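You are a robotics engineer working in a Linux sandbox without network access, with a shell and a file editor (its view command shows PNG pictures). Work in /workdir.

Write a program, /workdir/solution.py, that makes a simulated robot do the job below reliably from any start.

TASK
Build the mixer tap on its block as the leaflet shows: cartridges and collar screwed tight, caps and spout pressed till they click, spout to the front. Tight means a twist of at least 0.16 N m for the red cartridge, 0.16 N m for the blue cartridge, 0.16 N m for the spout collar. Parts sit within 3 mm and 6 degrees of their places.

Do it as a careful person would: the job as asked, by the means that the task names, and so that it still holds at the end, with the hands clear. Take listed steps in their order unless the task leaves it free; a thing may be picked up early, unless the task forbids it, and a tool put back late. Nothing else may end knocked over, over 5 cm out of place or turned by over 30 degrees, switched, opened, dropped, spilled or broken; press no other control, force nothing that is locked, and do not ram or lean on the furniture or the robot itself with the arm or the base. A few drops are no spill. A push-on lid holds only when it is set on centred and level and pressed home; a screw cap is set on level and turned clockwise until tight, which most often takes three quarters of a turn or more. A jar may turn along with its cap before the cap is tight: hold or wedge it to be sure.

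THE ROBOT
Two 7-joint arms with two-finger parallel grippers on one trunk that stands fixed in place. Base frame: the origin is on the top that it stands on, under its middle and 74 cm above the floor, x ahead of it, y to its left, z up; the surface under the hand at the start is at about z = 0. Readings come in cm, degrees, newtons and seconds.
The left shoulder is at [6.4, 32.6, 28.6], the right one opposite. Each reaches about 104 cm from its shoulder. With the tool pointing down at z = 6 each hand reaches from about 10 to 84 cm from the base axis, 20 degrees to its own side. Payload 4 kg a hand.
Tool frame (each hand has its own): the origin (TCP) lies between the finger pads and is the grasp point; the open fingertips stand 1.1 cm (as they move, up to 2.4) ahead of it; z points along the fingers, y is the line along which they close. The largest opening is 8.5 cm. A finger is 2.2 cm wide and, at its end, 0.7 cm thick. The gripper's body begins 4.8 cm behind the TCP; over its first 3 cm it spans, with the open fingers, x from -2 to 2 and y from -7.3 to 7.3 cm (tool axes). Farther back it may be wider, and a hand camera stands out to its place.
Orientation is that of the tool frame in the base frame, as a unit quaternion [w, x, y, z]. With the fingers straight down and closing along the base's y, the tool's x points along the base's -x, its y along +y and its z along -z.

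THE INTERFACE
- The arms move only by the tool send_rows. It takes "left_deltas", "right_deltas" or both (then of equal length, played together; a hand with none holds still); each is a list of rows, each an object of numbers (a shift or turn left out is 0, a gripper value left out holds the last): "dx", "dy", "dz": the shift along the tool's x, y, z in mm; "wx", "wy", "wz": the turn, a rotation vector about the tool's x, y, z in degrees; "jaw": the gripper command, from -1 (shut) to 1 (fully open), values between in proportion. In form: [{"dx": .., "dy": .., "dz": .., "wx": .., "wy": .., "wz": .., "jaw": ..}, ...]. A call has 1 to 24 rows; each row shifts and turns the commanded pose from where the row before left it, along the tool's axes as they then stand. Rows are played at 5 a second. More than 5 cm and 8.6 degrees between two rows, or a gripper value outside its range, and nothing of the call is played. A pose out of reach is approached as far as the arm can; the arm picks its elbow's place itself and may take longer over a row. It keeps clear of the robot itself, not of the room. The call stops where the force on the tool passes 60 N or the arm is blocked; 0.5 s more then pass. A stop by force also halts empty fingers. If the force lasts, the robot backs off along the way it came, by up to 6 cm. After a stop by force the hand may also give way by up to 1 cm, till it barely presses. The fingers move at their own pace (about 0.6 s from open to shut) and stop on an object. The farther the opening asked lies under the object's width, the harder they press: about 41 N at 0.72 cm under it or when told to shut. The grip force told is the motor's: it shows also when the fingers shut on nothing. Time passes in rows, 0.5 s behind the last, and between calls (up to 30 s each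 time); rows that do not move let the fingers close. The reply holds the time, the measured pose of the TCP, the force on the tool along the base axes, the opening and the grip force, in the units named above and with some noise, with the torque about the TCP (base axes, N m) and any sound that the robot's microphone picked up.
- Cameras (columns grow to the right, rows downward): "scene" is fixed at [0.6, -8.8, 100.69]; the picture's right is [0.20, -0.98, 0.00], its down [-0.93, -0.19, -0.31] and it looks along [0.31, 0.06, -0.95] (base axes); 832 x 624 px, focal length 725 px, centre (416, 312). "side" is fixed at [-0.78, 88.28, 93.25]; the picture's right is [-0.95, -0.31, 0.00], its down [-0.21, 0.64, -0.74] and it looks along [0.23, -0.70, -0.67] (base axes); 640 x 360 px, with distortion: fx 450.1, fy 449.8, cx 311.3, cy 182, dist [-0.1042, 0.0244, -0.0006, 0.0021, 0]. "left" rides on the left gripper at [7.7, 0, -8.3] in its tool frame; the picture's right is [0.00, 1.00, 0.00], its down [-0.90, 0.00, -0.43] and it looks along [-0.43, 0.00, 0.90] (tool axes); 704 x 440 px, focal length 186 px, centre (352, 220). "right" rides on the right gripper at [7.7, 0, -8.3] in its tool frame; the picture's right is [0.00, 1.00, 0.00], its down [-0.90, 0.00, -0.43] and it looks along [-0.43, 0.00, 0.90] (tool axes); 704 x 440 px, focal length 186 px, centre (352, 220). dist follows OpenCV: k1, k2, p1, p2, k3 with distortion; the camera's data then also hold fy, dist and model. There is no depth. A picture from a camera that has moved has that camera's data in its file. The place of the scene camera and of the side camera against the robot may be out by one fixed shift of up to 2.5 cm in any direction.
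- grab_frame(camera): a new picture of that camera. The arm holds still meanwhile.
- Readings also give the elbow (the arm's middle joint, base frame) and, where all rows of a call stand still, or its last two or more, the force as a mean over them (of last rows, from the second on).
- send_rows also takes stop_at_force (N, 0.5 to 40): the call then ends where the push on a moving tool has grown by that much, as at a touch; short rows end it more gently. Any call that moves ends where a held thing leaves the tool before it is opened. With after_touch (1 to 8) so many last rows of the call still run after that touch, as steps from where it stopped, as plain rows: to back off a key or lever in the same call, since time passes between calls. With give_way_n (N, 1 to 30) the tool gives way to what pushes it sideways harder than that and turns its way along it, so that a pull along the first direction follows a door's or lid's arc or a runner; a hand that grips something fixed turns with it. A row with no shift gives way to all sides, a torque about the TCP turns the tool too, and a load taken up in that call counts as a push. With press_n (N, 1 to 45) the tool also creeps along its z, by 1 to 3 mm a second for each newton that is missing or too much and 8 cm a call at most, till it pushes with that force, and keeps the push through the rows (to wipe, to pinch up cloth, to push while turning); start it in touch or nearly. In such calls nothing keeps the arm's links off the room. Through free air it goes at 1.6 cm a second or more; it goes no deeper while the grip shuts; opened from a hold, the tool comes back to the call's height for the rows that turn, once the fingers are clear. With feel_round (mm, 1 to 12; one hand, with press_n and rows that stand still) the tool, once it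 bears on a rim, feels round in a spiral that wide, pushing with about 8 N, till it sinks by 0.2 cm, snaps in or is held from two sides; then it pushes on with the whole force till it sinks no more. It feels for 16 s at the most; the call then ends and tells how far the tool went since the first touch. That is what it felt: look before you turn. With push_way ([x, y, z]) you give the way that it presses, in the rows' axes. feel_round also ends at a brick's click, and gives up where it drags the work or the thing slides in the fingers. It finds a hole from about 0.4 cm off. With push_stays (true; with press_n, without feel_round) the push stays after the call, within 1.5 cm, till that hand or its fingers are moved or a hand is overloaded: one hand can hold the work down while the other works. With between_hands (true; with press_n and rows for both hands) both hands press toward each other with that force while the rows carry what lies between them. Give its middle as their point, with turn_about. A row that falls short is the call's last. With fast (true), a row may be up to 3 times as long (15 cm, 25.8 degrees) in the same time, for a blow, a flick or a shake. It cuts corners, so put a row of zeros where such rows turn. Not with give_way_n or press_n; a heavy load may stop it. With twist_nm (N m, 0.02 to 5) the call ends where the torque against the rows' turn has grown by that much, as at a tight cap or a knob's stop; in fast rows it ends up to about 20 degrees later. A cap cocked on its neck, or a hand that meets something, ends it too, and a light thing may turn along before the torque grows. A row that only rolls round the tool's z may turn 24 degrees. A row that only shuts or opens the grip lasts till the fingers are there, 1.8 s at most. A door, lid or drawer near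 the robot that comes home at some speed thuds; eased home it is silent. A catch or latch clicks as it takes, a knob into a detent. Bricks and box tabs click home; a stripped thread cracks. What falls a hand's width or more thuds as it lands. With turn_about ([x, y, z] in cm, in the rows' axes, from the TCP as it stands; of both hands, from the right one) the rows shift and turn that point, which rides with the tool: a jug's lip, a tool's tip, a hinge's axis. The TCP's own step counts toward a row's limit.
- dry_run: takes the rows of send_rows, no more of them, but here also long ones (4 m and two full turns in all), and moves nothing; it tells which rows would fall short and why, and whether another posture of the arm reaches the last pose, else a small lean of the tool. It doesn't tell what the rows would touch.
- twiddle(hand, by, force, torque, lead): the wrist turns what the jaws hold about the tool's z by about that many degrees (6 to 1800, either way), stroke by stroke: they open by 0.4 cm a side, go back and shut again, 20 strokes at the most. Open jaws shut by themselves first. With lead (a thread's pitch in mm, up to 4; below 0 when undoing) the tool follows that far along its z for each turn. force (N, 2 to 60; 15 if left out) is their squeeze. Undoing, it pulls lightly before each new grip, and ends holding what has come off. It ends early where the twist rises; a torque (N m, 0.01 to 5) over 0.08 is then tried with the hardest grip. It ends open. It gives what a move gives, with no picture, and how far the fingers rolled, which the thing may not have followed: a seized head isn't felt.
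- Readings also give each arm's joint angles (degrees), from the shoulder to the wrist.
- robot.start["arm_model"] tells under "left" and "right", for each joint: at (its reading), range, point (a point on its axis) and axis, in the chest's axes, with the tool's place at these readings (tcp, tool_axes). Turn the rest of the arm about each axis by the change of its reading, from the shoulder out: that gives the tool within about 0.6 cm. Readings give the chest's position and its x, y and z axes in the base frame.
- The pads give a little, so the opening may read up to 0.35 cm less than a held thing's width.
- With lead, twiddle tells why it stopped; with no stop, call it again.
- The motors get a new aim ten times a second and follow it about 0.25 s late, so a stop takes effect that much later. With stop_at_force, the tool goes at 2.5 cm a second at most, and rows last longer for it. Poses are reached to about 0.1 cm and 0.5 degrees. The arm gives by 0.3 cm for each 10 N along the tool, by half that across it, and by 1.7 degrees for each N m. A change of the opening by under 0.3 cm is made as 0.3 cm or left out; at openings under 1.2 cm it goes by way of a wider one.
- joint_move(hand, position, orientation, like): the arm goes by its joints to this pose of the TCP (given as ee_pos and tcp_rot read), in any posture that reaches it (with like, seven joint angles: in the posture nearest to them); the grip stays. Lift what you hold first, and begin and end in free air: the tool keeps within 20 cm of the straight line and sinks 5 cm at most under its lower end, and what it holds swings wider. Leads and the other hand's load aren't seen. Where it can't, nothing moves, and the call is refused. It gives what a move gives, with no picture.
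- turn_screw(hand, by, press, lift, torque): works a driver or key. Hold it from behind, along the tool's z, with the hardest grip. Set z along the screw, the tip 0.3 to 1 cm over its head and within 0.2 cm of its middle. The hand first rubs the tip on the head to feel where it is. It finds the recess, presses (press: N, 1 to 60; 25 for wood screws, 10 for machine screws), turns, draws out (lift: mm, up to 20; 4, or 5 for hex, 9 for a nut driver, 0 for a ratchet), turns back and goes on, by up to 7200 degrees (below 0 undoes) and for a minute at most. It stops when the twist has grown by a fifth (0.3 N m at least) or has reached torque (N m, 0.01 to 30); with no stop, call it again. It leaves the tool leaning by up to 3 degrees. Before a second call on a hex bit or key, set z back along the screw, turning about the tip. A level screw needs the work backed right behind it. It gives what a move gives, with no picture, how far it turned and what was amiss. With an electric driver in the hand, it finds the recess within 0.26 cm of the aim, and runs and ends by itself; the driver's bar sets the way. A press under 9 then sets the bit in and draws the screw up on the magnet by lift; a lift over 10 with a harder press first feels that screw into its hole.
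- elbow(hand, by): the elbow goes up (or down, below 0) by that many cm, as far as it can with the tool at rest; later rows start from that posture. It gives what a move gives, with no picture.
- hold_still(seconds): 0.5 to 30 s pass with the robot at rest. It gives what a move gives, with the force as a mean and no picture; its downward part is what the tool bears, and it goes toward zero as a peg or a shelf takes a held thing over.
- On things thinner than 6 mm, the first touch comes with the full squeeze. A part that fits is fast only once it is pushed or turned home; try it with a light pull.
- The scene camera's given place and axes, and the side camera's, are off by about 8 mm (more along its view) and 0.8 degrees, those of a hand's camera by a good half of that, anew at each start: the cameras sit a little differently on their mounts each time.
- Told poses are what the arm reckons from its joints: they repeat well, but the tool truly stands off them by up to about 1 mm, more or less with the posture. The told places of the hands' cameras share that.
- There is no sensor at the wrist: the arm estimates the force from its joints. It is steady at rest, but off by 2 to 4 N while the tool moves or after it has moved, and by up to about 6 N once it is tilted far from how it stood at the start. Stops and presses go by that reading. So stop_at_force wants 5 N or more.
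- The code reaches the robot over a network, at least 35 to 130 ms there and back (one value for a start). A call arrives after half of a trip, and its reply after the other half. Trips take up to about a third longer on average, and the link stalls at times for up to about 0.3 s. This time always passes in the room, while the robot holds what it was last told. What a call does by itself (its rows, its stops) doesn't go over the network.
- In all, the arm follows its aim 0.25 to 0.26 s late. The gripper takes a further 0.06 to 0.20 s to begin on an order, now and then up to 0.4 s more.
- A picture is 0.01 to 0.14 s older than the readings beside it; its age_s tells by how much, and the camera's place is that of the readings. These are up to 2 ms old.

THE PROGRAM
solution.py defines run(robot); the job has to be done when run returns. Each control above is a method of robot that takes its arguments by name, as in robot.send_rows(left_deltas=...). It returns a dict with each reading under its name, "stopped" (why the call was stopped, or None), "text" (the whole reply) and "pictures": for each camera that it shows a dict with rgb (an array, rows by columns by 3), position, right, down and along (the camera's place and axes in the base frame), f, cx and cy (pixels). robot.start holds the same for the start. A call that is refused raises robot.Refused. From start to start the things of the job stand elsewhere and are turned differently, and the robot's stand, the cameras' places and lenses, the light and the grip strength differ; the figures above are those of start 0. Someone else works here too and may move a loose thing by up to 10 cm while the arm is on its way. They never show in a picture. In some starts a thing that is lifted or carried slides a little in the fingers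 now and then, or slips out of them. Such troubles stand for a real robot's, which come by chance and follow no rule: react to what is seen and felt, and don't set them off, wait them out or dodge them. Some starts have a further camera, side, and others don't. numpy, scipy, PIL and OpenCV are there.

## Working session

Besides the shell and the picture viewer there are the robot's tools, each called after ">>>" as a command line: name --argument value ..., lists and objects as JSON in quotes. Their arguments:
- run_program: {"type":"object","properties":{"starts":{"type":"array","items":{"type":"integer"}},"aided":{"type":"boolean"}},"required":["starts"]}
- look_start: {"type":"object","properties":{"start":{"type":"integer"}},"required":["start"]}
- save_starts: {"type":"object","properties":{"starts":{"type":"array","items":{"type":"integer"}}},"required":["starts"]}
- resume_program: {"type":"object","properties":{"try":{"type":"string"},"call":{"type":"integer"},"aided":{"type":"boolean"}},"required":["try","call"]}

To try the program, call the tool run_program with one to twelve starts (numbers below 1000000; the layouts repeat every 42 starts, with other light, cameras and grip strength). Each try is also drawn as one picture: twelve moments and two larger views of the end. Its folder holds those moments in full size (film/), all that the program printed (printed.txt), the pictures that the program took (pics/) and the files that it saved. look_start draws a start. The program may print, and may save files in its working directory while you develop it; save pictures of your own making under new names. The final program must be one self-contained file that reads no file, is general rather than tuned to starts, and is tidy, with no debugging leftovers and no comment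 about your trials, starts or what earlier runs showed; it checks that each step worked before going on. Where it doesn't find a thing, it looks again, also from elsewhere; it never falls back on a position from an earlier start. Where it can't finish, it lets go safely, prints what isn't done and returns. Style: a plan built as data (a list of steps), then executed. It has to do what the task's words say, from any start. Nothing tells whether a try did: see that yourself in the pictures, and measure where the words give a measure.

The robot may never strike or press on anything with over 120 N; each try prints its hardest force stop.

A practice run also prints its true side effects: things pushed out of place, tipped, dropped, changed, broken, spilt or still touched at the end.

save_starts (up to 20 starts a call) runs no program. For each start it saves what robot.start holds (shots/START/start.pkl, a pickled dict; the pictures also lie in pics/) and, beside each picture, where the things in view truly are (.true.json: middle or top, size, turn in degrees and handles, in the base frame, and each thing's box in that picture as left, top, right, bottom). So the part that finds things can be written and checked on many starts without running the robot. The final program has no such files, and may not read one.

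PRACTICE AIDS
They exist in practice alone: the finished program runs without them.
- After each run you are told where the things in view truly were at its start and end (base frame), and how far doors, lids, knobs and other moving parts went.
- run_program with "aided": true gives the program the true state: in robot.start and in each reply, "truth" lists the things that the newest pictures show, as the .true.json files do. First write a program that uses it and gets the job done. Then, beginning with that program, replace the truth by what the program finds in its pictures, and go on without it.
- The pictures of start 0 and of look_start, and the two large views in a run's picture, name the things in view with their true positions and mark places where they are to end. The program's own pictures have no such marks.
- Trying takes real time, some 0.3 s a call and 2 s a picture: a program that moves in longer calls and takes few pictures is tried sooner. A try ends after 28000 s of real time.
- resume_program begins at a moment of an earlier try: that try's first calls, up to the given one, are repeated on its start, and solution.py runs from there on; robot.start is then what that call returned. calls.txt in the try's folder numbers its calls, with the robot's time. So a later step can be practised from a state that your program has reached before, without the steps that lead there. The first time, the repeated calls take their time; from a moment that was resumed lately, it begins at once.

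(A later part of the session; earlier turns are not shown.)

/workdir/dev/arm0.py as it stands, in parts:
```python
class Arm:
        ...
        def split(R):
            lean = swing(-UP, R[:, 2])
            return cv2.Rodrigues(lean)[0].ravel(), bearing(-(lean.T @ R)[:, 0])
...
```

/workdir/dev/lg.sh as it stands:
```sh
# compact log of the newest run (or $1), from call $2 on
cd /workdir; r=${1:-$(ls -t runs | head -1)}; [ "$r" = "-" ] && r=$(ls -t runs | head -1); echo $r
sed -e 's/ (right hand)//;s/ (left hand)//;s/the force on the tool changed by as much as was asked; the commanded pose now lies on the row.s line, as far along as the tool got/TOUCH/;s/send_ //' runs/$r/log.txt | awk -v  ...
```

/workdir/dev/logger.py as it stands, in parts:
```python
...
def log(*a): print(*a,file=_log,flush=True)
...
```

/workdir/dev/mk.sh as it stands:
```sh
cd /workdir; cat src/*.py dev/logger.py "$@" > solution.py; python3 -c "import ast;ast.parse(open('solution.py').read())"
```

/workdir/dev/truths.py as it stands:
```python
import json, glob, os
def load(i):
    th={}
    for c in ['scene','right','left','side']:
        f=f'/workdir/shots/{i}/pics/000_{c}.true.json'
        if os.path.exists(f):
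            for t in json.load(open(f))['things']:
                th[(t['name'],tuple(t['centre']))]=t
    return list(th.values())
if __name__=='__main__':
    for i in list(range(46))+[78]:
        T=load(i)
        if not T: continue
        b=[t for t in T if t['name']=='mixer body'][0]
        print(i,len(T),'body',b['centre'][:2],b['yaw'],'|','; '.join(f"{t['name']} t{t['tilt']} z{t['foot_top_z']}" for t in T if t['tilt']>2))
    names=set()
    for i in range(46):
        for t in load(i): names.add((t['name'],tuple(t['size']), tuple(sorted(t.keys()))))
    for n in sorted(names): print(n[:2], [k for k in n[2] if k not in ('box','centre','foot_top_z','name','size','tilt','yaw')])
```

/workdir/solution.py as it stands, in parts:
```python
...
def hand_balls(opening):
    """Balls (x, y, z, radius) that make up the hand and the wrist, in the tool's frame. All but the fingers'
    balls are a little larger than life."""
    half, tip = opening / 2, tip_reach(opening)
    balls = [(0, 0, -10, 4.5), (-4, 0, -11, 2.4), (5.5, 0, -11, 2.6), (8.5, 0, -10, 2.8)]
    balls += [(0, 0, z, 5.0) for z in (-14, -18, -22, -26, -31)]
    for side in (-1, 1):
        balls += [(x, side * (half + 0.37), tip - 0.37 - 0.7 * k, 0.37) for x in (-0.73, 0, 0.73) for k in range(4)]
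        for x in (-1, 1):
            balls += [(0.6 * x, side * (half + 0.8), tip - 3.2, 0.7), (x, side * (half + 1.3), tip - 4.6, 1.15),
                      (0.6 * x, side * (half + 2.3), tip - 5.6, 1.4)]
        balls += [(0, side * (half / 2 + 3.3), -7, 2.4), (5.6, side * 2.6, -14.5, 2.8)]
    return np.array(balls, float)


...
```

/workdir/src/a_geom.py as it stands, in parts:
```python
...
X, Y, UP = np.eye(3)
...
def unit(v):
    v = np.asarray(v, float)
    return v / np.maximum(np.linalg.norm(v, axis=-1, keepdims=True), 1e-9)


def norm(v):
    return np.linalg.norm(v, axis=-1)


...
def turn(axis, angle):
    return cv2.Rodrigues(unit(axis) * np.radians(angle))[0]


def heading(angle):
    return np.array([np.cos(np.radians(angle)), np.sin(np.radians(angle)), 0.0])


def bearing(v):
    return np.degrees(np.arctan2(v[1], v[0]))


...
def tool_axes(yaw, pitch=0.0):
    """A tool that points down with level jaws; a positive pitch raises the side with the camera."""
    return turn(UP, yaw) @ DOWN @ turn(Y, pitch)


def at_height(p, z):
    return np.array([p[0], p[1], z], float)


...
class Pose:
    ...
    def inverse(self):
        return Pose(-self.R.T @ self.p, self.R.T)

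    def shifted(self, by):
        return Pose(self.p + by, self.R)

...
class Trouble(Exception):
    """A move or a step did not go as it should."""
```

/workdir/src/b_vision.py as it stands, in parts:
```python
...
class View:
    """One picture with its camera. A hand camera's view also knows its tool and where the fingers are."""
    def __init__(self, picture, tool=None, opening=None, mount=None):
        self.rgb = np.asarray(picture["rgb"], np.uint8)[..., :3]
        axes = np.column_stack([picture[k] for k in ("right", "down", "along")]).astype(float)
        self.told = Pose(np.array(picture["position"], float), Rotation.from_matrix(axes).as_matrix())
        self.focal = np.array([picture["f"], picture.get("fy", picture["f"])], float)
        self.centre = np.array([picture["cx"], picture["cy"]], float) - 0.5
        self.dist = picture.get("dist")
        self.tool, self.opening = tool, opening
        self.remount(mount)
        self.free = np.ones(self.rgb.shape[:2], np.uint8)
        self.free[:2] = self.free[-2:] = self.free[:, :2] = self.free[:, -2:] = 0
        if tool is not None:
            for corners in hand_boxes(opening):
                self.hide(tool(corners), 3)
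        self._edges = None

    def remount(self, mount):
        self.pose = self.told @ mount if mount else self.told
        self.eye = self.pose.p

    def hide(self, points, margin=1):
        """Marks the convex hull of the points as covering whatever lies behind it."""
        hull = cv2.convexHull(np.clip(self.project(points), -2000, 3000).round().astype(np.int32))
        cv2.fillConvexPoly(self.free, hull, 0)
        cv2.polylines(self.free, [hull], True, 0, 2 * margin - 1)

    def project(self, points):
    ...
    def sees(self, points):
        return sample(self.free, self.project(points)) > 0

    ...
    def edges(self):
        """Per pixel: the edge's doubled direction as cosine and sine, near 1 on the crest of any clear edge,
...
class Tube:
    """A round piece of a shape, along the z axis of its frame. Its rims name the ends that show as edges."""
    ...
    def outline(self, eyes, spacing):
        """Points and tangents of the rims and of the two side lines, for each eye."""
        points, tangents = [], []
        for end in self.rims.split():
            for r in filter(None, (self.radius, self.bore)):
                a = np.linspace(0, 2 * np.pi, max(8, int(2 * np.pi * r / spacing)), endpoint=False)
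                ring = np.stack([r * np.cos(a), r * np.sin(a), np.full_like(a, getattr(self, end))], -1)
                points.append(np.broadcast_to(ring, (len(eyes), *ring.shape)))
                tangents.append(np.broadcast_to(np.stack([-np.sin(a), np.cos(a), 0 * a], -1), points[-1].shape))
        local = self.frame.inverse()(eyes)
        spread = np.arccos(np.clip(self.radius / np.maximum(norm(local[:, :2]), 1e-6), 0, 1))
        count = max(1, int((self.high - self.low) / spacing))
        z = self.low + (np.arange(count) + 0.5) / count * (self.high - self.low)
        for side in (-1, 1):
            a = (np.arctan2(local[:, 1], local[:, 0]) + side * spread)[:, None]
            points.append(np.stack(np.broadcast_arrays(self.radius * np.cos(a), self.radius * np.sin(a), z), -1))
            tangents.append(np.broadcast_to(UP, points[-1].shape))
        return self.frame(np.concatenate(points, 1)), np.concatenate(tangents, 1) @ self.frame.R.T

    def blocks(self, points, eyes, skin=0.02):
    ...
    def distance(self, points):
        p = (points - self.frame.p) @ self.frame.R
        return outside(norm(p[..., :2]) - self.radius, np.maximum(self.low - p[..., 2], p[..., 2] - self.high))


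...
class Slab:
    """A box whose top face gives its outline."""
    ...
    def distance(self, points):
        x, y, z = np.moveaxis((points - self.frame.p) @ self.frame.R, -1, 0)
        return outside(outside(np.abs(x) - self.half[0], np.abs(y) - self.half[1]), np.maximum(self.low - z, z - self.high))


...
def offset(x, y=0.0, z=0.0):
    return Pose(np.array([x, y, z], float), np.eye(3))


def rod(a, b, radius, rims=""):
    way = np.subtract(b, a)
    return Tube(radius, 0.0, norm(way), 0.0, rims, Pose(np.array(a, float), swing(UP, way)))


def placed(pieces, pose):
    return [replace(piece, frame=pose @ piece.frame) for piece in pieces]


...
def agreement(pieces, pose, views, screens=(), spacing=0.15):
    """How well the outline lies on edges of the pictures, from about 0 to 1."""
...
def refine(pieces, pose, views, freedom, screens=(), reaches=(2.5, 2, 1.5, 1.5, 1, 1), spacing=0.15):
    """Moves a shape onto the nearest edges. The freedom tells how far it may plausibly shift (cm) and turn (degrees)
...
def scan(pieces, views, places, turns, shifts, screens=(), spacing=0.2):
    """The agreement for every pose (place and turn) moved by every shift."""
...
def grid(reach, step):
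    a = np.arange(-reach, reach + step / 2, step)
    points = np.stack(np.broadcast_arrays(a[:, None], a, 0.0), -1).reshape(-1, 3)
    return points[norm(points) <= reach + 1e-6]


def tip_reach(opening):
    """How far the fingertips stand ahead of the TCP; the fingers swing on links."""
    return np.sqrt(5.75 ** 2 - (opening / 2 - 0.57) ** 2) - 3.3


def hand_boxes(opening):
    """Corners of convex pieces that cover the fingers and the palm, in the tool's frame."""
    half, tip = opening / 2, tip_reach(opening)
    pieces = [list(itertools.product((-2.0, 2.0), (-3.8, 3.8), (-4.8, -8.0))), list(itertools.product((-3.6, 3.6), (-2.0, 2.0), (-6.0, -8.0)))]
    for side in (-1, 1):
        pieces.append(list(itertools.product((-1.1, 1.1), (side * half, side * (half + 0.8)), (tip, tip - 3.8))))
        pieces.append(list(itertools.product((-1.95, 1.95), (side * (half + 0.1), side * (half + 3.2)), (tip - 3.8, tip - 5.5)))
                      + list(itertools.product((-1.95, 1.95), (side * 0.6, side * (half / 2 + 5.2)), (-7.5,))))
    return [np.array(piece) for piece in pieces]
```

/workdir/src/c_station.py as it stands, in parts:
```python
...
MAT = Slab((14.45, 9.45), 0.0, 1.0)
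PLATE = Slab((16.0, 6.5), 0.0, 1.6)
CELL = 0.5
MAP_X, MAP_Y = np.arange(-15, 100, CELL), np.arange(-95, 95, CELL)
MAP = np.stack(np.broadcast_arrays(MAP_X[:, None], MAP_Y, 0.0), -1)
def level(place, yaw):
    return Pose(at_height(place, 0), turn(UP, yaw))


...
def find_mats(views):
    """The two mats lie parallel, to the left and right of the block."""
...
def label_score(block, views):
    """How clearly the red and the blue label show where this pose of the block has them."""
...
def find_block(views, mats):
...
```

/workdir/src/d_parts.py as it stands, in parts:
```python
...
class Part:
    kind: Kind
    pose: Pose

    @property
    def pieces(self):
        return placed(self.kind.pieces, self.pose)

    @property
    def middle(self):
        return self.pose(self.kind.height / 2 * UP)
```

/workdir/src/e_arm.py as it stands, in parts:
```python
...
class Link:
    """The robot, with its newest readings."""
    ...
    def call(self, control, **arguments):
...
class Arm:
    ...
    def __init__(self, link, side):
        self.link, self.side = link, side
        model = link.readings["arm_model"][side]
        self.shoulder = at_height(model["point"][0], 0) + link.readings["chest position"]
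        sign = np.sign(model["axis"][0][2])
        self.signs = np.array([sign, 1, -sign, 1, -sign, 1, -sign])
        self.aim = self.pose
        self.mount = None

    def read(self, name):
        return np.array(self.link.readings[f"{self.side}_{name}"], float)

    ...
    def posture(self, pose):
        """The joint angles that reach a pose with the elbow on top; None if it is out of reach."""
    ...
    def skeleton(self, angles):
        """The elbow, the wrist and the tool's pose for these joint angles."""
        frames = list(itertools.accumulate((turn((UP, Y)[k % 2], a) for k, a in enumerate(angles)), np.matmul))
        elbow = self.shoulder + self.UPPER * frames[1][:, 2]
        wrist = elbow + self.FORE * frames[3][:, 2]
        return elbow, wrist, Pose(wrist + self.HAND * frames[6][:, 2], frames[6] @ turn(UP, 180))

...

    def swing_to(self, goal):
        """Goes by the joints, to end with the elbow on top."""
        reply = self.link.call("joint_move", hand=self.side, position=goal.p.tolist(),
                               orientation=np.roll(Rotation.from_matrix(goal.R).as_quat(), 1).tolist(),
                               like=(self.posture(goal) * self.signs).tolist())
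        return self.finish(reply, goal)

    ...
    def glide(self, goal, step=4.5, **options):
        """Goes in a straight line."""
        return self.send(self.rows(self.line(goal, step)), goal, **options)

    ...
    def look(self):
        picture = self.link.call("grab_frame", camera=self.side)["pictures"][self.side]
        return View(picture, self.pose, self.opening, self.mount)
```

```bash
cd /workdir; cat > dev/g3.py <<'E'
exec(open('/workdir/dev/t5.py').read().split("if __name__")[0])
def cam(i,c): return View(pickle.load(open(f'shots/{i}/start.pkl','rb'))['pictures'][c])
def hit(i,c,uv,y=None,z=None):
    v=cam(i,c); f=(lambda p:[p[0],y,p[1]]) if z is None else (lambda p:[*p,z]); return np.round(f(least_squares(lambda p:v.project(f(p))-uv,[0,10]).x),1)
for y in (0,2): print([hit(0,'side',uv,y) for uv in((413,193),(522,0),(381,192),(453,205),(405,222))])
for z in (0,6,10,14): print(z,[hit(3,'scene',uv,z=z) for uv in((572,488),(610,487),(681,486))],[hit(0,'scene',uv,z=z) for uv in((349,456),(342,522),(325,595))],hit(35,'scene',(712,352),z=z))
print([hit(3,'scene',(831,505),z=z) for z in(30,40,50)],[hit(0,'scene',(268,623),z=z) for z in(30,40,50)])
E
python3 dev/g3.py
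```

```text
[array([-0.2,  0. , 12.2]), array([-12.5,   0. ,  64.4]), array([ 8.1,  0. , 10.1]), array([-10.8,   0. ,  11. ]), array([0.3, 0. , 0.9])]
[array([-0.2,  2. , 14. ]), array([-12.2,   2. ,  65.1]), array([ 7.9,  2. , 12. ]), array([-10.6,   2. ,  12.9]), array([0.3, 2. , 2.9])]
0 [array([ 4.5, -0.6,  0. ]), array([-1.5, -0.5,  0. ]), array([-12.8,  -0.1,   0. ])] [array([11. ,  2.6,  0. ]), array([2.3, 1.6, 0. ]), array([-7. ,  1.6,  0. ])] [0.9 0.8 0. ]
6 [array([ 6. , -1.1,  6. ]), array([ 0.3, -0.9,  6. ]), array([-10.4,  -0.6,   6. ])] [array([10.4,  1.9,  6. ]), array([2.2, 0.9, 6. ]), array([-6.5,  1. ,  6. ])] [3.6 0.2 6. ]
10 [array([ 6.9, -1.4, 10. ]), array([ 1.5, -1.2, 10. ]), array([-8.7, -0.9, 10. ])] [array([ 9.9,  1.5, 10. ]), array([ 2.1,  0.5, 10. ]), array([-6.2,  0.6, 10. ])] [ 5.4 -0.1 10. ]
14 [array([ 7.9, -1.6, 14. ]), array([ 2.6, -1.5, 14. ]), array([-7.1, -1.2, 14. ])] [array([ 9.5,  1. , 14. ]), array([ 2.1,  0.1, 14. ]), array([-5.9,  0.2, 14. ])] [ 7.2 -0.5 14. ]
[array([-17.1,   0.4,  30. ]), array([-10.8,  -0.8,  40. ]), array([-4.5, -1.9, 50. ])] [array([-8.,  3., 30.]), array([-6.8,  1.3, 40. ]), array([-5.6, -0.3, 50. ])]
```

```bash
cd /workdir; cat > src/f_room.py <<'E'


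# ----------------------------------------------------------------------------------------------
# Keeping clear
# ----------------------------------------------------------------------------------------------

def hand_balls(opening):
    """Balls (x, y, z, radius) that make up the hand and the wrist, in the tool's frame. All but the fingers'
    balls are a little larger than life."""
    half, tip = opening / 2, tip_reach(opening)
    balls = [(0, 0, -10, 4.4), (-4, 0, -11, 2.2), (5.5, 0, -11, 2.4), (8.5, 0, -10, 2.6)]
    balls += [(0, 0, z, 4.6) for z in (-14, -18, -22, -26, -31)]
    for side in (-1, 1):
        balls += [(x, side * (half + 0.37), tip - 0.37 - 0.7 * k, 0.37) for x in (-0.73, 0, 0.73) for k in range(4)]
        for x in (-1, 1):
            balls += [(1.05 * x, side * (half + y), tip - 0.05, 0.05) for y in (0.05, 0.7)]
            balls += [(0.6 * x, side * (half + 0.9), tip - z, 0.6) for z in (1.8, 3.0)]
            balls += [(x, side * (half + 1.2), tip - 4.7, 1.1), (0.5 * x, side * (half + 2.3), tip - 5.6, 1.3)]
        balls += [(0, side * (half / 2 + 3.3), -7, 2.3), (5.6, side * 2.6, -14.5, 2.6)]
    return np.array(balls, float)


def load_balls(pieces):
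    return np.array([(*piece.frame(z * UP), piece.radius) for piece in pieces
                     for z in np.linspace(piece.low, piece.high, 2 + int((piece.high - piece.low) / 2))])


def carried(balls, pose):
    return np.column_stack([pose(balls[:, :3]), balls[:, 3]])


def arm_balls(arm, angles, hand):
    elbow, wrist, tool = arm.skeleton(angles)
    limbs = np.vstack([np.linspace(arm.shoulder, elbow, 8)[3:], np.linspace(elbow, wrist, 7)[1:]])
    return np.vstack([carried(hand, tool), np.column_stack([limbs, np.full(len(limbs), 5.5)])])


def gaps(balls, solids):
    """The gap to each solid, for each set of balls in balls[..., ball, 4]."""
    return np.array([(solid.distance(balls[..., :3]) - balls[..., 3]).min(-1) for solid in solids])


def sweep(arm, start, end, hand):
    """The arm's balls at every few degrees of a move by the joints."""
    return np.array([arm_balls(arm, angles, hand) for angles in np.linspace(start, end, 2 + int(np.abs(end - start).max() / 6))])


def middle_of(mats):
    """The station's frame: between the mats, with x toward the leaflet and the wall."""
    return Pose((mats[0].p + mats[1].p) / 2, turn(UP, np.mean([bearing(mat.R[:, 0]) for mat in mats])))


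def fixtures(mats, block, arms):
    """Table, leaflet, wall and its ledge, the block, the mats, the arms' columns and the robot's mast."""
    leaflet = Slab((16.0, 27.0), -6.0, 0.0, Pose(17 * X, turn(Y, -57)) @ offset(16))
    room = [Slab((200, 200), -10.0, 0.0), leaflet, Slab((20, 200), 0.0, 200.0, offset(57)), Slab((20, 200), 66.0, 120.0, offset(34))]
    columns = [Tube(radius, low, high, frame=offset(*arm.shoulder[:2])) for arm in arms for radius, low, high in ((5, 0, 20), (7.5, 20, 34))]
    mast = [Tube(6.0, 0.0, 12.0), Slab((10.5, 3.5), 9.0, 14.0, offset(-1)), rod((0, 0, 12), (-20, 0, 97), 3.0)]
    return [*placed(room, middle_of(mats)), *placed(BODY, block), *(replace(MAT, frame=mat) for mat in mats), *columns, *mast]
E
python3 - <<'E'
s=open('/workdir/src/c_station.py').read()
s=s.replace('''CELL = 0.5
''','''SOCKETS = {"red": np.array([-9.0, 0, 7.2]), "spout": np.array([0.0, 0, 6.6]), "blue": np.array([9.0, 0, 7.2])}
RINGS = {name: Tube(1.6, 3.8 - rim[2], 0.0, 1.35 if name == "spout" else 1.1, "high") for name, rim in SOCKETS.items()}
BODY = [PLATE, Slab((11.6, 2.6), 1.6, 3.6), *(replace(RINGS[name], frame=offset(*rim)) for name, rim in SOCKETS.items())]
LABELS = [Slab((1.85, 1.08), 1.6, 1.6, offset(x, -4.6)) for x in (-9, 9)]
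CELL = 0.5
''')
s+='''

def seek_block(views, near, reach, spread):
    """The block's pose near a guess, by its sockets, labels and edges."""
    pieces = [PLATE, *BODY[2:], *LABELS]
    turns = np.array([near.R @ turn(UP, yaw) for yaw in np.arange(-spread, spread + 1, 2)])
    shifts = grid(reach, 0.2)
    scores = scan(pieces, views, np.tile(near.p, (len(turns), 1)), turns, shifts, spacing=0.3)
    k, cell = np.unravel_index(scores.argmax(), scores.shape)
    return refine(pieces, Pose(near.p + shifts[cell], turns[k]), views, (1, 1, 0, 0, 0, 3), reaches=(4, 3, 2, 1.5), spacing=0.25)


def sight_socket(view, name, rim, reach):
    """The pixel at which a socket's middle shows, and how clearly."""
    if not view.sees(rim + 1.7 * np.array([X, Y, -X, -Y])).all():
        return None, 0.0
    shifts = grid(reach, 0.06)
    scores = scan([RINGS[name]], [view], rim[None], np.eye(3)[None], shifts, spacing=0.12)[0]
    ring = refine([RINGS[name]], offset(*rim + shifts[scores.argmax()]), [view], (1, 1, 0.3, 0, 0, 0), spacing=0.1)
    return view.project(ring.p), agreement([RINGS[name]], ring, [view])


def calibrate(views, block):
    """How a hand's camera truly sits on its mount, and where the block stands, from the sockets in several views."""
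    def unpack(x):
        return Pose(x[:3], cv2.Rodrigues(np.radians(x[3:6]))[0]), level(x[6:8], x[8])

    def misses(x):
        mount, block = unpack(x)
        for view in views:
            view.remount(mount)
        return np.concatenate([view.project(block(SOCKETS[name])) - uv for view, name, uv in sightings] + [0.5 * x[:6]])

    x = np.array([0, 0, 0, 0, 0, 0, *block.p[:2], bearing(block.R[:, 0])])
    for reach in (1.6, 0.4):
        found = [(view, name, *sight_socket(view, name, unpack(x)[1](rim), reach)) for view in views for name, rim in SOCKETS.items()]
        sightings = [(view, name, uv) for view, name, uv, clear in found if clear > 0.25]
        if len(sightings) < 7:
            raise Trouble("the sockets do not show clearly")
        x = least_squares(misses, x, loss="cauchy", f_scale=reach).x
        spread = np.median(np.abs(misses(x)[:-6]))
    if spread > 0.8:
        raise Trouble("the views of the sockets do not agree")
    return unpack(x)
'''
open('/workdir/src/c_station.py','w').write(s)
s=open('/workdir/src/b_vision.py').read()
s=s.replace("    half, tip = opening / 2, tip_reach(opening)\n    pieces = [list","    half, tip = opening / 2, tip_reach(opening) - 0.3\n    pieces = [list")
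a=s.index("    for side in (-1, 1):\n        pieces.append(list(itertools.product((-1.1, 1.1)"); b=s.index("    return [np.array(piece) for piece in pieces]")
s=s[:a]+'''    for side in (-1, 1):
        pieces.append(list(itertools.product((-1.1, 1.1), (side * half, side * (half + 0.65)), (tip, tip - 3.5))))
        pieces.append(list(itertools.product((-0.75, 0.75), (side * half, side * (half + 1.4)), (tip - 0.6, tip - 4.5))))
        pieces.append(list(itertools.product((-1.95, 1.95), (side * (half + 0.1), side * (half + 3.2)), (tip - 4.2, tip - 5.5)))
                      + list(itertools.product((-1.95, 1.95), (side * 0.6, side * (half / 2 + 5.2)), (-7.5,))))
'''+s[b:]
s=s.replace("self.hide(tool(corners), 3)","self.hide(tool(corners), 2 if mount else 8)")
open('/workdir/src/b_vision.py','w').write(s)
E
cat > src/g_bench.py <<'E'


# ----------------------------------------------------------------------------------------------
# The bench: what is known of it, and safe ways to move over it
# ----------------------------------------------------------------------------------------------

CAMERA = np.array([7.7, 0.0, -8.3])
CEILING = 27.0


class Bench:
    def __init__(self, robot):
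        self.link = Link(robot)
        self.arms = [Arm(self.link, side) for side in ("left", "right")]
        self.working, self.parts, self.unknown = [], [], []
        self.mats = self.block = None
        self.dice = np.random.default_rng(0)

    def solids(self, arm=None, but=None):
        """Everything in the way of an arm; with an arm named, the other arm too."""
        solids = fixtures(self.mats, self.block, self.arms) + self.unknown
        solids += [piece for part in self.parts if part is not but and not part.held for piece in part.pieces]
        for other in self.arms:
            if arm not in (None, other):
                elbow, wrist, tool = other.skeleton(other.angles)
                solids += [rod(other.shoulder, elbow, 7.5), rod(elbow, wrist, 7.5), rod(wrist - 5 * tool.axis, tool(2 * UP), 11.0)]
        return solids

    def hand(self, arm):
        balls = hand_balls(arm.opening)
        return np.vstack([balls, load_balls(placed(arm.load.kind.pieces, arm.hold))]) if arm.load else balls

    # Moving

    def go(self, arm, goal):
        """Takes the tool to a pose in free air: straight up as far as needed, across by the joints, straight down."""
        hand = self.hand(arm)
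        for other in self.working:
            if other is not arm and gaps(arm_balls(arm, arm.posture(goal), hand), self.solids(arm)[-3:]).min() < 12:
                self.rest(other)
        solids, ways = self.solids(arm), []
        for height in np.arange(min(arm.aim.p[2], goal.p[2]), CEILING + 1, 2.5):
            up, over = (Pose(at_height(pose.p, max(height, pose.p[2])), pose.R) for pose in (arm.aim, goal))
            start, end = arm.angles if up.p[2] == arm.aim.p[2] else arm.posture(up), arm.posture(over)
            if start is not None and end is not None:
                ways.append((gaps(sweep(arm, start, end, hand), solids).min(), up, over))
                if ways[-1][0] > 2.0:
                    break
        gap, up, over = max(ways, key=lambda way: way[0], default=(0, None, None))
        if gap < 0.7:
            raise Trouble("there is no clear way")
        if up.p[2] > arm.aim.p[2]:
            unhindered(arm.glide(up))
        unhindered(arm.swing_to(over))
        if over.p[2] > goal.p[2]:
            unhindered(arm.glide(goal))

    def resting_pose(self, arm):
        away = np.sign(arm.shoulder[1]) * 55
        return Pose(at_height(arm.shoulder + 32 * heading(away), 24), tool_axes(away + 180))

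    def rest(self, arm):
        goal = self.resting_pose(arm)
        if norm(arm.pose.p - goal.p) > 3:
            self.go(arm, goal)

    def creep(self, arm, merit, toward=None):
        """Moves by the joints in short clear hops for as long as the merit of the posture grows."""
        hand, solids = self.hand(arm), self.solids(arm)
        for _ in range(12):
            start = arm.angles
            room = min(gaps(arm_balls(arm, start, hand), solids).min() - 0.3, 1.5)
            hops = self.dice.uniform(-18, 18, (150, 7))
            if toward is not None:
                ahead = (toward - start) * min(1, 70 / np.abs(toward - start).max())
                hops = np.vstack([ahead, ahead + 0.7 * hops, 0.5 * ahead + hops, hops])
            ends = [start + hop for hop in hops if (np.abs(start + hop) < arm.LIMITS).all() and start[3] + hop[3] > 30]
            ends = sorted((end for end in ends if merit(end) > merit(start) + 2), key=merit, reverse=True)
            for end in ends:
                tool = arm.skeleton(end)[2]
                if tool.p[2] > 18 and gaps(sweep(arm, start, end, hand), solids).min() > room:
                    unhindered(arm.swing_to(tool, end))
                    break
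            else:
                return

    def make_ready(self):
        """Brings each arm that has room to work to its rest; one that stands too near the wall only gets out of the way."""
        station = middle_of(self.mats)
        work = placed([Slab((24, 44), 0.0, 45.0)], station)
        for arm in self.arms:
            if station.inverse()(arm.shoulder)[0] < -10:
                goal = arm.posture(self.resting_pose(arm))
                self.creep(arm, lambda angles: -norm((angles - goal) * [1, 1, 1, 1, 1, 1, 0.5]) if norm(angles - goal) > 25 else 0, goal)
                self.rest(arm)
                self.working.append(arm)
            else:
                hand = self.hand(arm)
                self.creep(arm, lambda angles: min(gaps(arm_balls(arm, angles, hand), work).min(), 8))

    # Looking

    def vantage(self, arm, eye, pitches=(20, 5, -12), roll=None):
        """A clear pose of the tool with the camera at this place, or as little above it as can be."""
        hand, solids = self.hand(arm), self.solids()
        roll = arm.angles[6] if roll is None else roll
        options = []
        for rise, (rank, pitch), yaw in itertools.product((0, 2, 4, 7, 10, 14), enumerate(pitches), range(0, 360, 20)):
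            axes = tool_axes(yaw, pitch)
            pose = Pose(eye + rise * UP - axes @ CAMERA, axes)
            angles = arm.posture(pose) if pose.p[2] < CEILING else None
            if angles is not None:
                options.append((rise + rank + abs(angles[6] - roll) / 30, pose, angles))
        for _, pose, angles in sorted(options, key=lambda option: option[0]):
            column = np.vstack([carried(hand, pose.shifted(rise * UP)) for rise in np.arange(0, max(20 - pose.p[2], 1), 4)])
            if gaps(np.vstack([column, arm_balls(arm, angles, hand)]), solids).min() > 2.1:
                return pose

    def look_from(self, arm, eye, **wishes):
        """The views, one or none, that the arm can take from about this place."""
        pose = self.vantage(arm, eye, **wishes)
        if pose is None:
            return []
        self.go(arm, pose)
        return [arm.look()]

    def fixed_views(self):
        return [View(self.link.call("grab_frame", camera="scene")["pictures"]["scene"])]

    def find_station(self):
        views = self.fixed_views() + [arm.look() for arm in self.arms]
        _, self.mats = find_mats(views)
        _, self.block = find_block(views, self.mats)
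        self.unknown = [Slab((21, 16), 0.0, high, mat) for mat, high in zip(self.mats, (7.5, 19.0))] + [Slab((15, 5), 0.0, 7.5, self.block)]

    def gauge(self, arm):
        """Views the sockets from all sides, to learn how this hand's camera sits and where this arm finds the block."""
        views = self.look_from(arm, at_height(self.block.p, 27), roll=-130)
        self.block = seek_block(views, self.block, 4, 10)
        self.block = max((self.block, self.block @ level((0, 0), 180)), key=lambda block: label_score(block, views))
        for along, height, roll in ((-7, 19, -130), (4, 21, -45), (7, 19, 45), (-4, 22, 130)):
            eye = self.block([along, 0, height])
            outward = unit(at_height(eye - arm.shoulder, 0))
            views += self.look_from(arm, eye + 6 * turn(UP, -roll) @ outward, pitches=(0, -12), roll=roll)
        arm.mount, self.block = calibrate(views, self.block)
        arm.block = self.block

    def nearest(self, place):
        return min(self.working, key=lambda arm: norm((arm.shoulder - place)[:2]))


def unhindered(reply):
    if reply["stopped"]:
        raise Trouble(f"a move was stopped: {reply['stopped']}")
E
python3 - <<'E'
s=open('/workdir/src/e_arm.py').read()
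s=s.replace("        self.mount = None\n","        self.mount = self.block = self.load = self.hold = None\n")
s=s.replace('''    def swing_to(self, goal):
        """Goes by the joints, to end with the elbow on top."""
''','''    def swing_to(self, goal, angles=None):
        """Goes by the joints, to end near these angles or else with the elbow on top."""
        angles = self.posture(goal) if angles is None else angles
''').replace("like=(self.posture(goal) * self.signs).tolist())","like=(angles * self.signs).tolist())")
open('/workdir/src/e_arm.py','w').write(s)
s=open('/workdir/src/d_parts.py').read()
s=s.replace("    pose: Pose\n\n    @property\n    def pieces","    pose: Pose\n    held: bool = False\n\n    @property\n    def pieces")
open('/workdir/src/d_parts.py','w').write(s)
E
cat > dev/x.py <<'E'
def run(robot):
    json.dump(robot.start.get('truth'),open('truth.json','w')); b=Bench(robot); TAG[0]='start'; b.find_station(); b.make_ready(); TAG[0]='scene'; b.fixed_views()
    info={}
    for arm in b.working:
        TAG[0]='calib'; b.gauge(arm); log('mount',arm.mount.p,np.degrees(cv2.Rodrigues(arm.mount.R)[0].ravel()),'block',b.block.p,bearing(b.block.R[:,0]))
        info[arm.side]=(arm.mount.p,arm.mount.R,arm.block.p,arm.block.R)
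        for k,mat in enumerate(b.mats):
            if b.nearest(mat.p) is not arm: continue
            TAG[0]=f'high{k}'
            for x,y in ((-6,5),(8,5),(8,-6)) if k else ((0,0),): b.look_from(arm,mat([x,y,30]))
            if k: b.unknown[1]=Slab((21,16),0,7.5,mat); b.unknown.append(Slab((9,3.5),0,19,mat@offset(6.3,-6.1)))
            TAG[0]=f'low{k}'
            for x,y in ((12,-6),(0,-6),(-12,-6),(-12,6),(0,6),(12,6)): b.look_from(arm,mat([x,y,22]))
    info['mats']=[(m.p,m.R) for m in b.mats]; pickle.dump(info,open('info.pkl','wb')); print(time.process_time())
E
sh dev/mk.sh dev/x.py
cat > dev/fake.py <<'E'
exec(open('/workdir/dev/base.py').read())
class Fake:
    """kinematic stand-in for checking the start-up offline"""
    class Refused(Exception): pass
    def __init__(s,i): s.start=pickle.load(open(f'/workdir/shots/{i}/start.pkl','rb')); s.r=dict(s.start,stopped=None); s.n=0
    def grab_frame(s,camera): return {'pictures':s.start['pictures']}
    def joint_move(s,hand,position,orientation,like):
        s.r=dict(s.r); s.r[hand+'_ee_pos']=position; s.r[hand+'_tcp_rot']=orientation; s.r[hand+'_joint angles']=like; s.n+=1; return s.r
    def send_rows(s,**k): s.n+=1; return s.r
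if __name__=='__main__':
  for i in list(range(46))+[78]:
    f=Fake(i); b=Bench(f); b.find_station(); t=time.time()
    try: b.make_ready()
    except Trouble as e: print('TROUBLE',e)
    print(i,f.n,len(b.working),round(time.time()-t,1),*([b.arms[0].pose.p,b.arms[0].angles] if len(b.working)<2 else []),end=' | ')
E
python3 dev/fake.py
```

```text
0 5 2 0.1 | 1 4 2 0.1 | 2 4 2 0.1 | 3 4 1 0.3 [ 27.68 -23.94  73.74] [-70.75   3.88   2.93  62.05  -3.5   42.29 119.37] | 4 4 2 0.1 | 5 4 2 0.1 | 6 4 2 0.1 | 7 4 2 0.1 | 8 5 2 0.1 | 9 4 2 0.4 | 10 5 2 0.7 | 11 4 2 0.1 | 12 4 2 0.1 | 13 4 2 0.1 | 14 4 2 0.1 | 15 4 2 0.1 | 16 4 2 0.1 | 17 4 2 0.1 | 18 4 2 0.1 | 19 4 2 0.1 | 20 5 2 0.1 | 21 4 2 0.1 | 22 4 2 0.1 | 23 4 2 0.5 | 24 4 2 0.1 | 25 4 2 0.1 | 26 4 2 0.1 | 27 4 2 0.1 | 28 4 2 0.5 | 29 5 2 0.1 | 30 4 2 0.1 | 31 5 2 0.1 | 32 4 2 0.1 | 33 4 2 0.1 | 34 5 2 0.1 | 35 2 1 0.2 [36.44 25.75 24.4 ] [ 104.9  -38.6  -77.3  112.3  -38.2   80.2 -141.4] | 36 4 2 0.1 | 37 5 2 0.3 | 38 4 2 0.6 | 39 4 2 0.1 | 40 4 2 0.1 | 41 4 2 0.1 | 42 5 2 0.1 | 43 4 2 0.1 | 44 4 2 0.1 | 45 2 1 0.2 [54.04 -6.08 28.63] [-39.4  46.4   1.1  39.9  -0.8  93.6 141.4] | 78 4 2 0.1 | 
```

```bash
cd /workdir; python3 - <<'E'
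s=open('/workdir/src/g_bench.py').read()
s=s.replace("        work = placed([Slab((24, 44), 0.0, 45.0)], station)\n","")
s=s.replace("""                hand = self.hand(arm)
                self.creep(arm, lambda angles: min(gaps(arm_balls(arm, angles, hand), work).min(), 8))""","""                hand, aside = self.hand(arm), station.R[:, 1] * np.sign(arm.shoulder[1])
                self.creep(arm, lambda angles: min(((arm_balls(arm, angles, hand)[:, :3] - station.p) @ aside).min(), 58))""")
s=s.replace("for _ in range(12):\n            start = arm.angles","for _ in range(15):\n            start = arm.angles").replace("(150, 7)","(300, 7)")
open('/workdir/src/g_bench.py','w').write(s)
s=open('/workdir/dev/fake.py').read()
s=s.replace("for i in list(range(46))+[78]:","for i in [3,35,45]:").replace("b.arms[0].angles]","b.arms[0].angles,middle_of(b.mats).inverse()(np.array([*b.arms[0].skeleton(b.arms[0].angles)[:2],b.arms[0].pose.p]))]")
open('/workdir/dev/fake.py','w').write(s)
E
python3 dev/fake.py; sh dev/mk.sh dev/x.py
```

```text
3 7 1 1.0 [-8.52 25.57 19.78] [-87.06   4.96 -28.15 134.83 -20.26  63.89 146.14] [[  4.91  67.68  70.49]
 [-13.54  58.61  46.71]
 [ -9.23  73.23  19.78]] | 35 3 1 0.4 [20.43 26.16 24.43] [  92.    -35.97  -67.44  125.    -25.2    89.57 -146.88] [[-1.23 48.53 62.62]
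 [28.66 44.33 53.83]
 [21.11 50.39 24.43]] | 45 8 1 0.8 [-11.92  10.5   70.68] [-51.89 -24.81 -19.94  55.75 -37.93 106.66 130.74] [[  5.52  88.23  66.76]
 [ -2.79  73.17  93.07]
 [-21.55  62.93  70.68]] | 
```

```bash
cd /workdir; sed -i 's/@ aside).min(), 58))/@ aside).min(), 54))/; s/if tool.p\[2\] > 18 and gaps/if 18 < tool.p[2] < 42 and gaps/' src/g_bench.py; python3 dev/fake.py; sh dev/mk.sh dev/x.py
```

```text
3 6 1 0.9 [-3.75 20.33 21.7 ] [-74.27   4.55 -37.96 126.96  -7.7   70.8  147.12] [[  5.74  67.59  70.52]
 [-15.08  55.83  50.1 ]
 [ -8.46  66.2   21.7 ]] | 35 3 1 0.4 [20.43 26.16 24.43] [  92.    -35.97  -67.44  125.    -25.2    89.57 -146.88] [[-1.23 48.53 62.62]
 [28.66 44.33 53.83]
 [21.11 50.39 24.43]] | 45 6 1 0.8 [-26.19  -8.83  29.94] [-83.04  36.06 -45.9   77.22  -8.91  70.34 160.77] [[ -5.85  48.95  62.58]
 [-35.46  40.97  55.64]
 [-44.45  55.68  29.94]] | 
```

>>> run_program --starts '[0,3,5,35]' --aided true

```text
start 0: the program ran to its end; ended at 150 s after 83 calls; force stops 0; side effects: none; picture: runs/011_start0/film.png
truly, at the start (base frame, cm): mixer body middle [27.3, -12.0, 3.6], turned -176.0 degrees; inlet filter middle [20.8, 23.4, 0.6], turned 156.0 degrees; valve seal middle [49.2, 21.9, 1.5], turned 45.0 degrees; chrome shroud middle [40.6, 28.2, 3.8], turned 54.0 degrees; cross handle middle [40.6, 17.4, 1.9], turned 2.0 degrees; inlet filter middle [24.2, -40.5, 1.6], turned 151.0 degrees; valve seal middle [41.7, -35.5, 1.5], turned 10.0 degrees; chrome shroud middle [25.8, -34.9, 3.8], turned 56.0 degrees; cross handle middle [42.7, -29.1, 1.9], turned 47.0 degrees; spout seal middle [25.5, 24.8, 1.5], turned -18.0 degrees; spout bush middle [33.8, 34.6, 0.8], turned 177.0 degrees; red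 cartridge middle [32.3, 18.4, 4.0], turned 84.0 degrees; red index cap middle [27.8, 31.5, 1.7], turned -113.0 degrees; blue cartridge middle [27.6, -29.4, 4.0], turned 84.0 degrees; blue index cap middle [19.1, -41.2, 1.7], turned -15.0 degrees; spout collar middle [47.8, 26.9, 2.0], turned 84.0 degrees
truly, at the end (base frame, cm): mixer body middle [27.3, -12.0, 3.6], turned -176.0 degrees; inlet filter middle [20.8, 23.4, 0.6], turned 156.0 degrees; valve seal middle [49.2, 21.9, 1.5], turned 45.0 degrees; chrome shroud middle [40.6, 28.2, 3.8], turned 54.0 degrees; cross handle middle [40.6, 17.4, 1.9], turned 2.0 degrees; inlet filter middle [24.2, -40.5, 1.6], turned 151.0 degrees; valve seal middle [41.7, -35.5, 1.5], turned 10.0 degrees; chrome shroud middle [25.8, -34.9, 3.8], turned 56.0 degrees; cross handle middle [42.7, -29.1, 1.9], turned 47.0 degrees; spout seal middle [25.5, 24.8, 1.5], turned -18.0 degrees; spout bush middle [33.8, 34.6, 0.8], turned 177.0 degrees; red cartridge middle [32.3, 18.4, 4.0], turned 84.0 degrees; red index cap middle [27.8, 31.5, 1.7], turned -113.0 degrees; blue cartridge middle [27.6, -29.4, 4.0], turned 84.0 degrees; blue index cap middle [19.1, -41.2, 1.7], turned -15.0 degrees; spout collar middle [47.8, 26.9, 2.0], turned 84.0 degrees
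5.788883973

start 3: the program crashed; ended at 44 s after 21 calls; force stops 0; side effects: none; picture: runs/011_start3/film.png
truly, at the start (base frame, cm): mixer body middle [33.0, -32.0, 3.6], turned -133.0 degrees; inlet filter middle [16.7, -16.5, 1.6], turned 72.0 degrees; valve seal middle [16.6, 3.2, 0.5], turned -53.0 degrees; chrome shroud middle [19.5, -6.1, 3.8], turned 126.0 degrees; cross handle middle [31.6, -4.8, 1.9], turned -51.0 degrees; inlet filter middle [62.6, -51.1, 1.6], turned 107.0 degrees; valve seal middle [64.6, -47.4, 1.5], turned 142.0 degrees; chrome shroud middle [50.0, -57.3, 3.8], turned 106.0 degrees; cross handle middle [68.9, -40.9, 1.9], turned -127.0 degrees; spout seal middle [25.4, 9.8, 1.0], turned -128.0 degrees; spout bush middle [23.0, 2.3, 1.8], turned 166.0 degrees; red cartridge middle [27.9, -11.1, 2.5], turned 110.0 degrees; red index cap middle [13.1, -6.6, 1.7], turned 129.0 degrees; blue cartridge middle [54.5, -48.7, 4.0], turned 122.0 degrees; blue index cap middle [53.9, -62.0, 1.7], turned 122.0 degrees; spout collar middle [30.9, 6.4, 2.0], turned 129.0 degrees
truly, at the end (base frame, cm): mixer body middle [33.0, -32.0, 3.6], turned -133.0 degrees; inlet filter middle [16.7, -16.5, 1.6], turned 72.0 degrees; valve seal middle [16.6, 3.2, 0.5], turned -53.0 degrees; chrome shroud middle [19.5, -6.1, 3.8], turned 126.0 degrees; cross handle middle [31.6, -4.8, 1.9], turned -51.0 degrees; inlet filter middle [62.6, -51.1, 1.6], turned 107.0 degrees; valve seal middle [64.6, -47.4, 1.5], turned 142.0 degrees; chrome shroud middle [50.0, -57.3, 3.8], turned 106.0 degrees; cross handle middle [68.9, -40.9, 1.9], turned -127.0 degrees; spout seal middle [25.4, 9.8, 1.0], turned -128.0 degrees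; spout bush middle [23.0, 2.3, 1.8], turned 166.0 degrees; red cartridge middle [27.9, -11.1, 2.5], turned 110.0 degrees; red index cap middle [13.1, -6.6, 1.7], turned 129.0 degrees; blue cartridge middle [54.5, -48.7, 4.0], turned 122.0 degrees; blue index cap middle [53.9, -62.0, 1.7], turned 122.0 degrees; spout collar middle [30.9, 6.4, 2.0], turned 129.0 degrees
Traceback (most recent call last):
  File "solution.py", line 956, in run
    for x,y in ((-6,5),(8,5),(8,-6)) if k else ((0,0),): b.look_from(arm,mat([x,y,30]))
                                                         ~~~~~~~~~~~^^^^^^^^^^^^^^^^^^^
  File "solution.py", line 889, in look_from
    self.go(arm, pose)
    ~~~~~~~^^^^^^^^^^^
  File "solution.py", line 817, in go
    raise Trouble("there is no clear way")
<run_path>.Trouble: there is no clear way

start 5: the program ran to its end; ended at 116 s after 67 calls; force stops 0; side effects: none; picture: runs/011_start5/film.png
truly, at the start (base frame, cm): mixer body middle [23.6, -3.5, 3.6], turned 46.0 degrees; inlet filter middle [28.5, 28.1, 1.6], turned 67.0 degrees; valve seal middle [45.3, 35.8, 0.5], turned 7.0 degrees; chrome shroud middle [19.6, 22.2, 2.0], turned -94.0 degrees; cross handle middle [42.8, 22.7, 1.9], turned 101.0 degrees; inlet filter middle [48.3, -30.8, 1.6], turned 6.0 degrees; valve seal middle [31.9, -31.9, 1.5], turned -102.0 degrees; chrome shroud middle [26.2, -46.3, 2.1], turned 167.0 degrees; cross handle middle [39.7, -26.4, 1.9], turned 133.0 degrees; spout seal middle [35.3, 15.5, 1.0], turned -14.0 degrees; spout bush middle [52.2, 21.2, 1.8], turned -94.0 degrees; red cartridge middle [35.9, 22.3, 2.5], turned -98.0 degrees; red index cap middle [28.1, 32.0, 1.7], turned 86.0 degrees; blue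 cartridge middle [31.1, -27.4, 4.0], turned 86.0 degrees; blue index cap middle [22.8, -37.8, 1.7], turned 86.0 degrees; spout collar middle [50.1, 30.9, 2.0], turned 82.0 degrees
truly, at the end (base frame, cm): mixer body middle [23.6, -3.5, 3.6], turned 46.0 degrees; inlet filter middle [28.5, 28.1, 1.6], turned 67.0 degrees; valve seal middle [45.3, 35.8, 0.5], turned 7.0 degrees; chrome shroud middle [19.6, 22.2, 2.0], turned -94.0 degrees; cross handle middle [42.8, 22.7, 1.9], turned 101.0 degrees; inlet filter middle [48.3, -30.8, 1.6], turned 6.0 degrees; valve seal middle [31.9, -31.9, 1.5], turned -102.0 degrees; chrome shroud middle [26.2, -46.3, 2.1], turned 167.0 degrees; cross handle middle [39.7, -26.4, 1.9], turned 133.0 degrees; spout seal middle [35.3, 15.5, 1.0], turned -14.0 degrees; spout bush middle [52.2, 21.2, 1.8], turned -94.0 degrees; red cartridge middle [35.9, 22.3, 2.5], turned -98.0 degrees; red index cap middle [28.1, 32.0, 1.7], turned 86.0 degrees; blue cartridge middle [31.1, -27.4, 4.0], turned 86.0 degrees; blue index cap middle [22.8, -37.8, 1.7], turned 86.0 degrees; spout collar middle [50.1, 30.9, 2.0], turned 82.0 degrees
5.190225013

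start 35: the program crashed; ended at 44 s after 20 calls; force stops 0; side effects: none; picture: runs/011_start35/film.png
truly, at the start (base frame, cm): mixer body middle [36.2, -33.3, 3.6], turned 76.0 degrees; inlet filter middle [22.2, -14.8, 1.6], turned 90.0 degrees; valve seal middle [18.9, -7.7, 1.5], turned -76.0 degrees; chrome shroud middle [10.5, 6.1, 2.0], turned 51.0 degrees; cross handle middle [32.0, -8.1, 1.2], turned -46.0 degrees; inlet filter middle [57.4, -35.8, 0.6], turned -105.0 degrees; valve seal middle [66.9, -56.8, 0.5], turned 30.0 degrees; chrome shroud middle [61.7, -46.9, 3.8], turned 114.0 degrees; cross handle middle [65.6, -32.2, 1.9], turned -157.0 degrees; spout seal middle [10.3, -12.6, 1.2], turned 134.0 degrees; spout bush middle [40.4, 1.1, 1.2], turned 83.0 degrees; red cartridge middle [23.9, -8.8, 4.0], turned 137.0 degrees; red index cap middle [13.2, -7.2, 1.7], turned 105.0 degrees; blue cartridge middle [58.7, -41.8, 4.0], turned 136.0 degrees; blue index cap middle [63.5, -54.3, 1.7], turned -64.0 degrees; spout collar middle [26.6, 8.6, 2.0], turned 137.0 degrees
truly, at the end (base frame, cm): mixer body middle [36.2, -33.3, 3.6], turned 76.0 degrees; inlet filter middle [22.2, -14.8, 1.6], turned 90.0 degrees; valve seal middle [18.9, -7.7, 1.5], turned -76.0 degrees; chrome shroud middle [10.5, 6.1, 2.0], turned 51.0 degrees; cross handle middle [32.0, -8.1, 1.2], turned -46.0 degrees; inlet filter middle [57.4, -35.8, 0.6], turned -105.0 degrees; valve seal middle [66.9, -56.8, 0.5], turned 30.0 degrees; chrome shroud middle [61.7, -46.9, 3.8], turned 114.0 degrees; cross handle middle [65.6, -32.2, 1.9], turned -157.0 degrees; spout seal middle [10.3, -12.6, 1.2], turned 134.0 degrees; spout bush middle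 [40.4, 1.1, 1.2], turned 83.0 degrees; red cartridge middle [23.9, -8.8, 4.0], turned 137.0 degrees; red index cap middle [13.2, -7.2, 1.7], turned 105.0 degrees; blue cartridge middle [58.7, -41.8, 4.0], turned 136.0 degrees; blue index cap middle [63.5, -54.3, 1.7], turned -64.0 degrees; spout collar middle [26.6, 8.6, 2.0], turned 137.0 degrees
Traceback (most recent call last):
  File "solution.py", line 959, in run
    for x,y in ((12,-6),(0,-6),(-12,-6),(-12,6),(0,6),(12,6)): b.look_from(arm,mat([x,y,22]))
                                                               ~~~~~~~~~~~^^^^^^^^^^^^^^^^^^^
  File "solution.py", line 889, in look_from
    self.go(arm, pose)
    ~~~~~~~^^^^^^^^^^^
  File "solution.py", line 817, in go
    raise Trouble("there is no clear way")
<run_path>.Trouble: there is no clear way
```

```bash
cd /workdir; grep -h mount runs/011_*/log.txt; sh dev/lg.sh 011_start3 0 ' pic' | cut -c1-150; sh dev/lg.sh 011_start35 14 ' pic' | cut -c1-150
```

```text
mount [-0.13 -0.03 -1.34] [ 0.55 -0.08 -0.31] block [ 27.35 -11.99   0.  ] -175.90610568001227
mount [ 0.27 -0.33  0.38] [ 0.06 -0.09  0.02] block [ 27.35 -12.     0.  ] -175.91324734631664
mount [0.08 0.41 0.66] [-0.49  0.15  0.31] block [ 33.07 -32.04   0.  ] -132.69560206447392
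mount [ 0.02 -0.11  0.06] [ 0.22 -0.21 -0.18] block [ 36.18 -33.29   0.  ] 76.05379917563403
mount [-0.57 -0.1  -0.19] [ 0.57  0.15 -0.13] block [23.51 -3.45  0.  ] 46.042515990671326
mount [-0.52 -0.01  0.19] [-0.29  0.35  0.24] block [23.58 -3.46  0.  ] 45.694262132512506
011_start3
4 l joint  t 4.1 [8.04, 3.36, 22.87] F [-0.3, 1.2, -0.8] Tz -0.03 o 8.52 0 q [ 64  20 -12 103 -10  78 151] 
5 l joint  t 6.0 [5.9, 11.59, 33.17] F [-0.7, 0.0, -0.9] Tz -0.26 o 8.52 0 q [ 66   3 -13 104  -8  95 137] 
6 l joint  t 7.9 [8.03, 19.86, 26.64] F [0.5, -0.2, -1.1] Tz -0.02 o 8.52 0 q [ 69   2 -19 120   3  86 148] 
7 r joint  t 13.1 [34.28, -65.09, 23.09] F [0.8, 0.5, 0.4] Tz 0.04 o 8.52 0 q [-37  19  14  99  -2  61 -56] 
8 r joint  t 16.7 [24.35, -59.15, 24.04] F [1.9, -1.4, -0.5] Tz 0.0 o 8.52 0 q [-52   6   4 113   0  60   1] 
10 r  t 17.6 [24.36, -59.16, 24.02] F [2.0, -1.4, -0.4] Tz -0.01 o 8.52 0 
11 r joint  t 24.4 [31.7, -36.37, 24.04] F [-0.3, -2.1, 0.2] Tz -0.01 o 8.52 0 q [-34   2  -4 122 -21  65 120] 
12 r  t 25.5 [31.67, -36.34, 16.54] F [-0.8, -0.3, 1.6] Tz 0.02 o 8.52 0 
14 r joint  t 28.7 [41.5, -25.76, 12.48] F [-0.6, -2.0, 0.4] Tz 0.13 o 8.52 0 q [ 15  18  -3 127  20  26 125] 
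16 r joint  t 33.5 [28.76, -35.43, 12.66] F [1.5, -0.3, -1.0] Tz 0.0 o 8.52 0 q [ -3   8   4 140  -1  32  47] 
18 r joint  t 39.3 [30.03, -32.45, 12.51] F [-0.1, -1.8, 0.0] Tz 0.0 o 8.52 0 q [-11  13   2 136 -18  38 -51] 
20 r joint  t 44.1 [36.23, -27.03, 13.75] F [-0.8, -0.3, -0.1] Tz -0.06 o 8.52 0 q [  14   15    3  126   -1   39 -130] 
mount [0.08 0.41 0.66] [-0.49  0.15  0.31] block [ 33.07 -32.04   0.  ] -132.69560206447392
011_start35
15 r joint  t 33.8 [35.75, -24.14, 12.47] F [-1.0, -0.7, 0.9] Tz -0.08 o 8.52 0 q [  8  22   1 120 -13  47 -38] 
17 r joint  t 38.5 [34.49, -34.7, 13.69] F [-1.4, 0.6, 0.9] Tz -0.07 o 8.52 0 q [   0   13    4  130   -2   38 -114] 
mount [ 0.02 -0.11  0.06] [ 0.22 -0.21 -0.18] block [ 36.18 -33.29   0.  ] 76.05379917563403
19 r joint  t 43.7 [18.89, -1.52, 19.52] F [-0.7, -0.7, 1.4] Tz 0.01 o 8.52 0 q [  83   16   -2  115   24   57 -120] 
```

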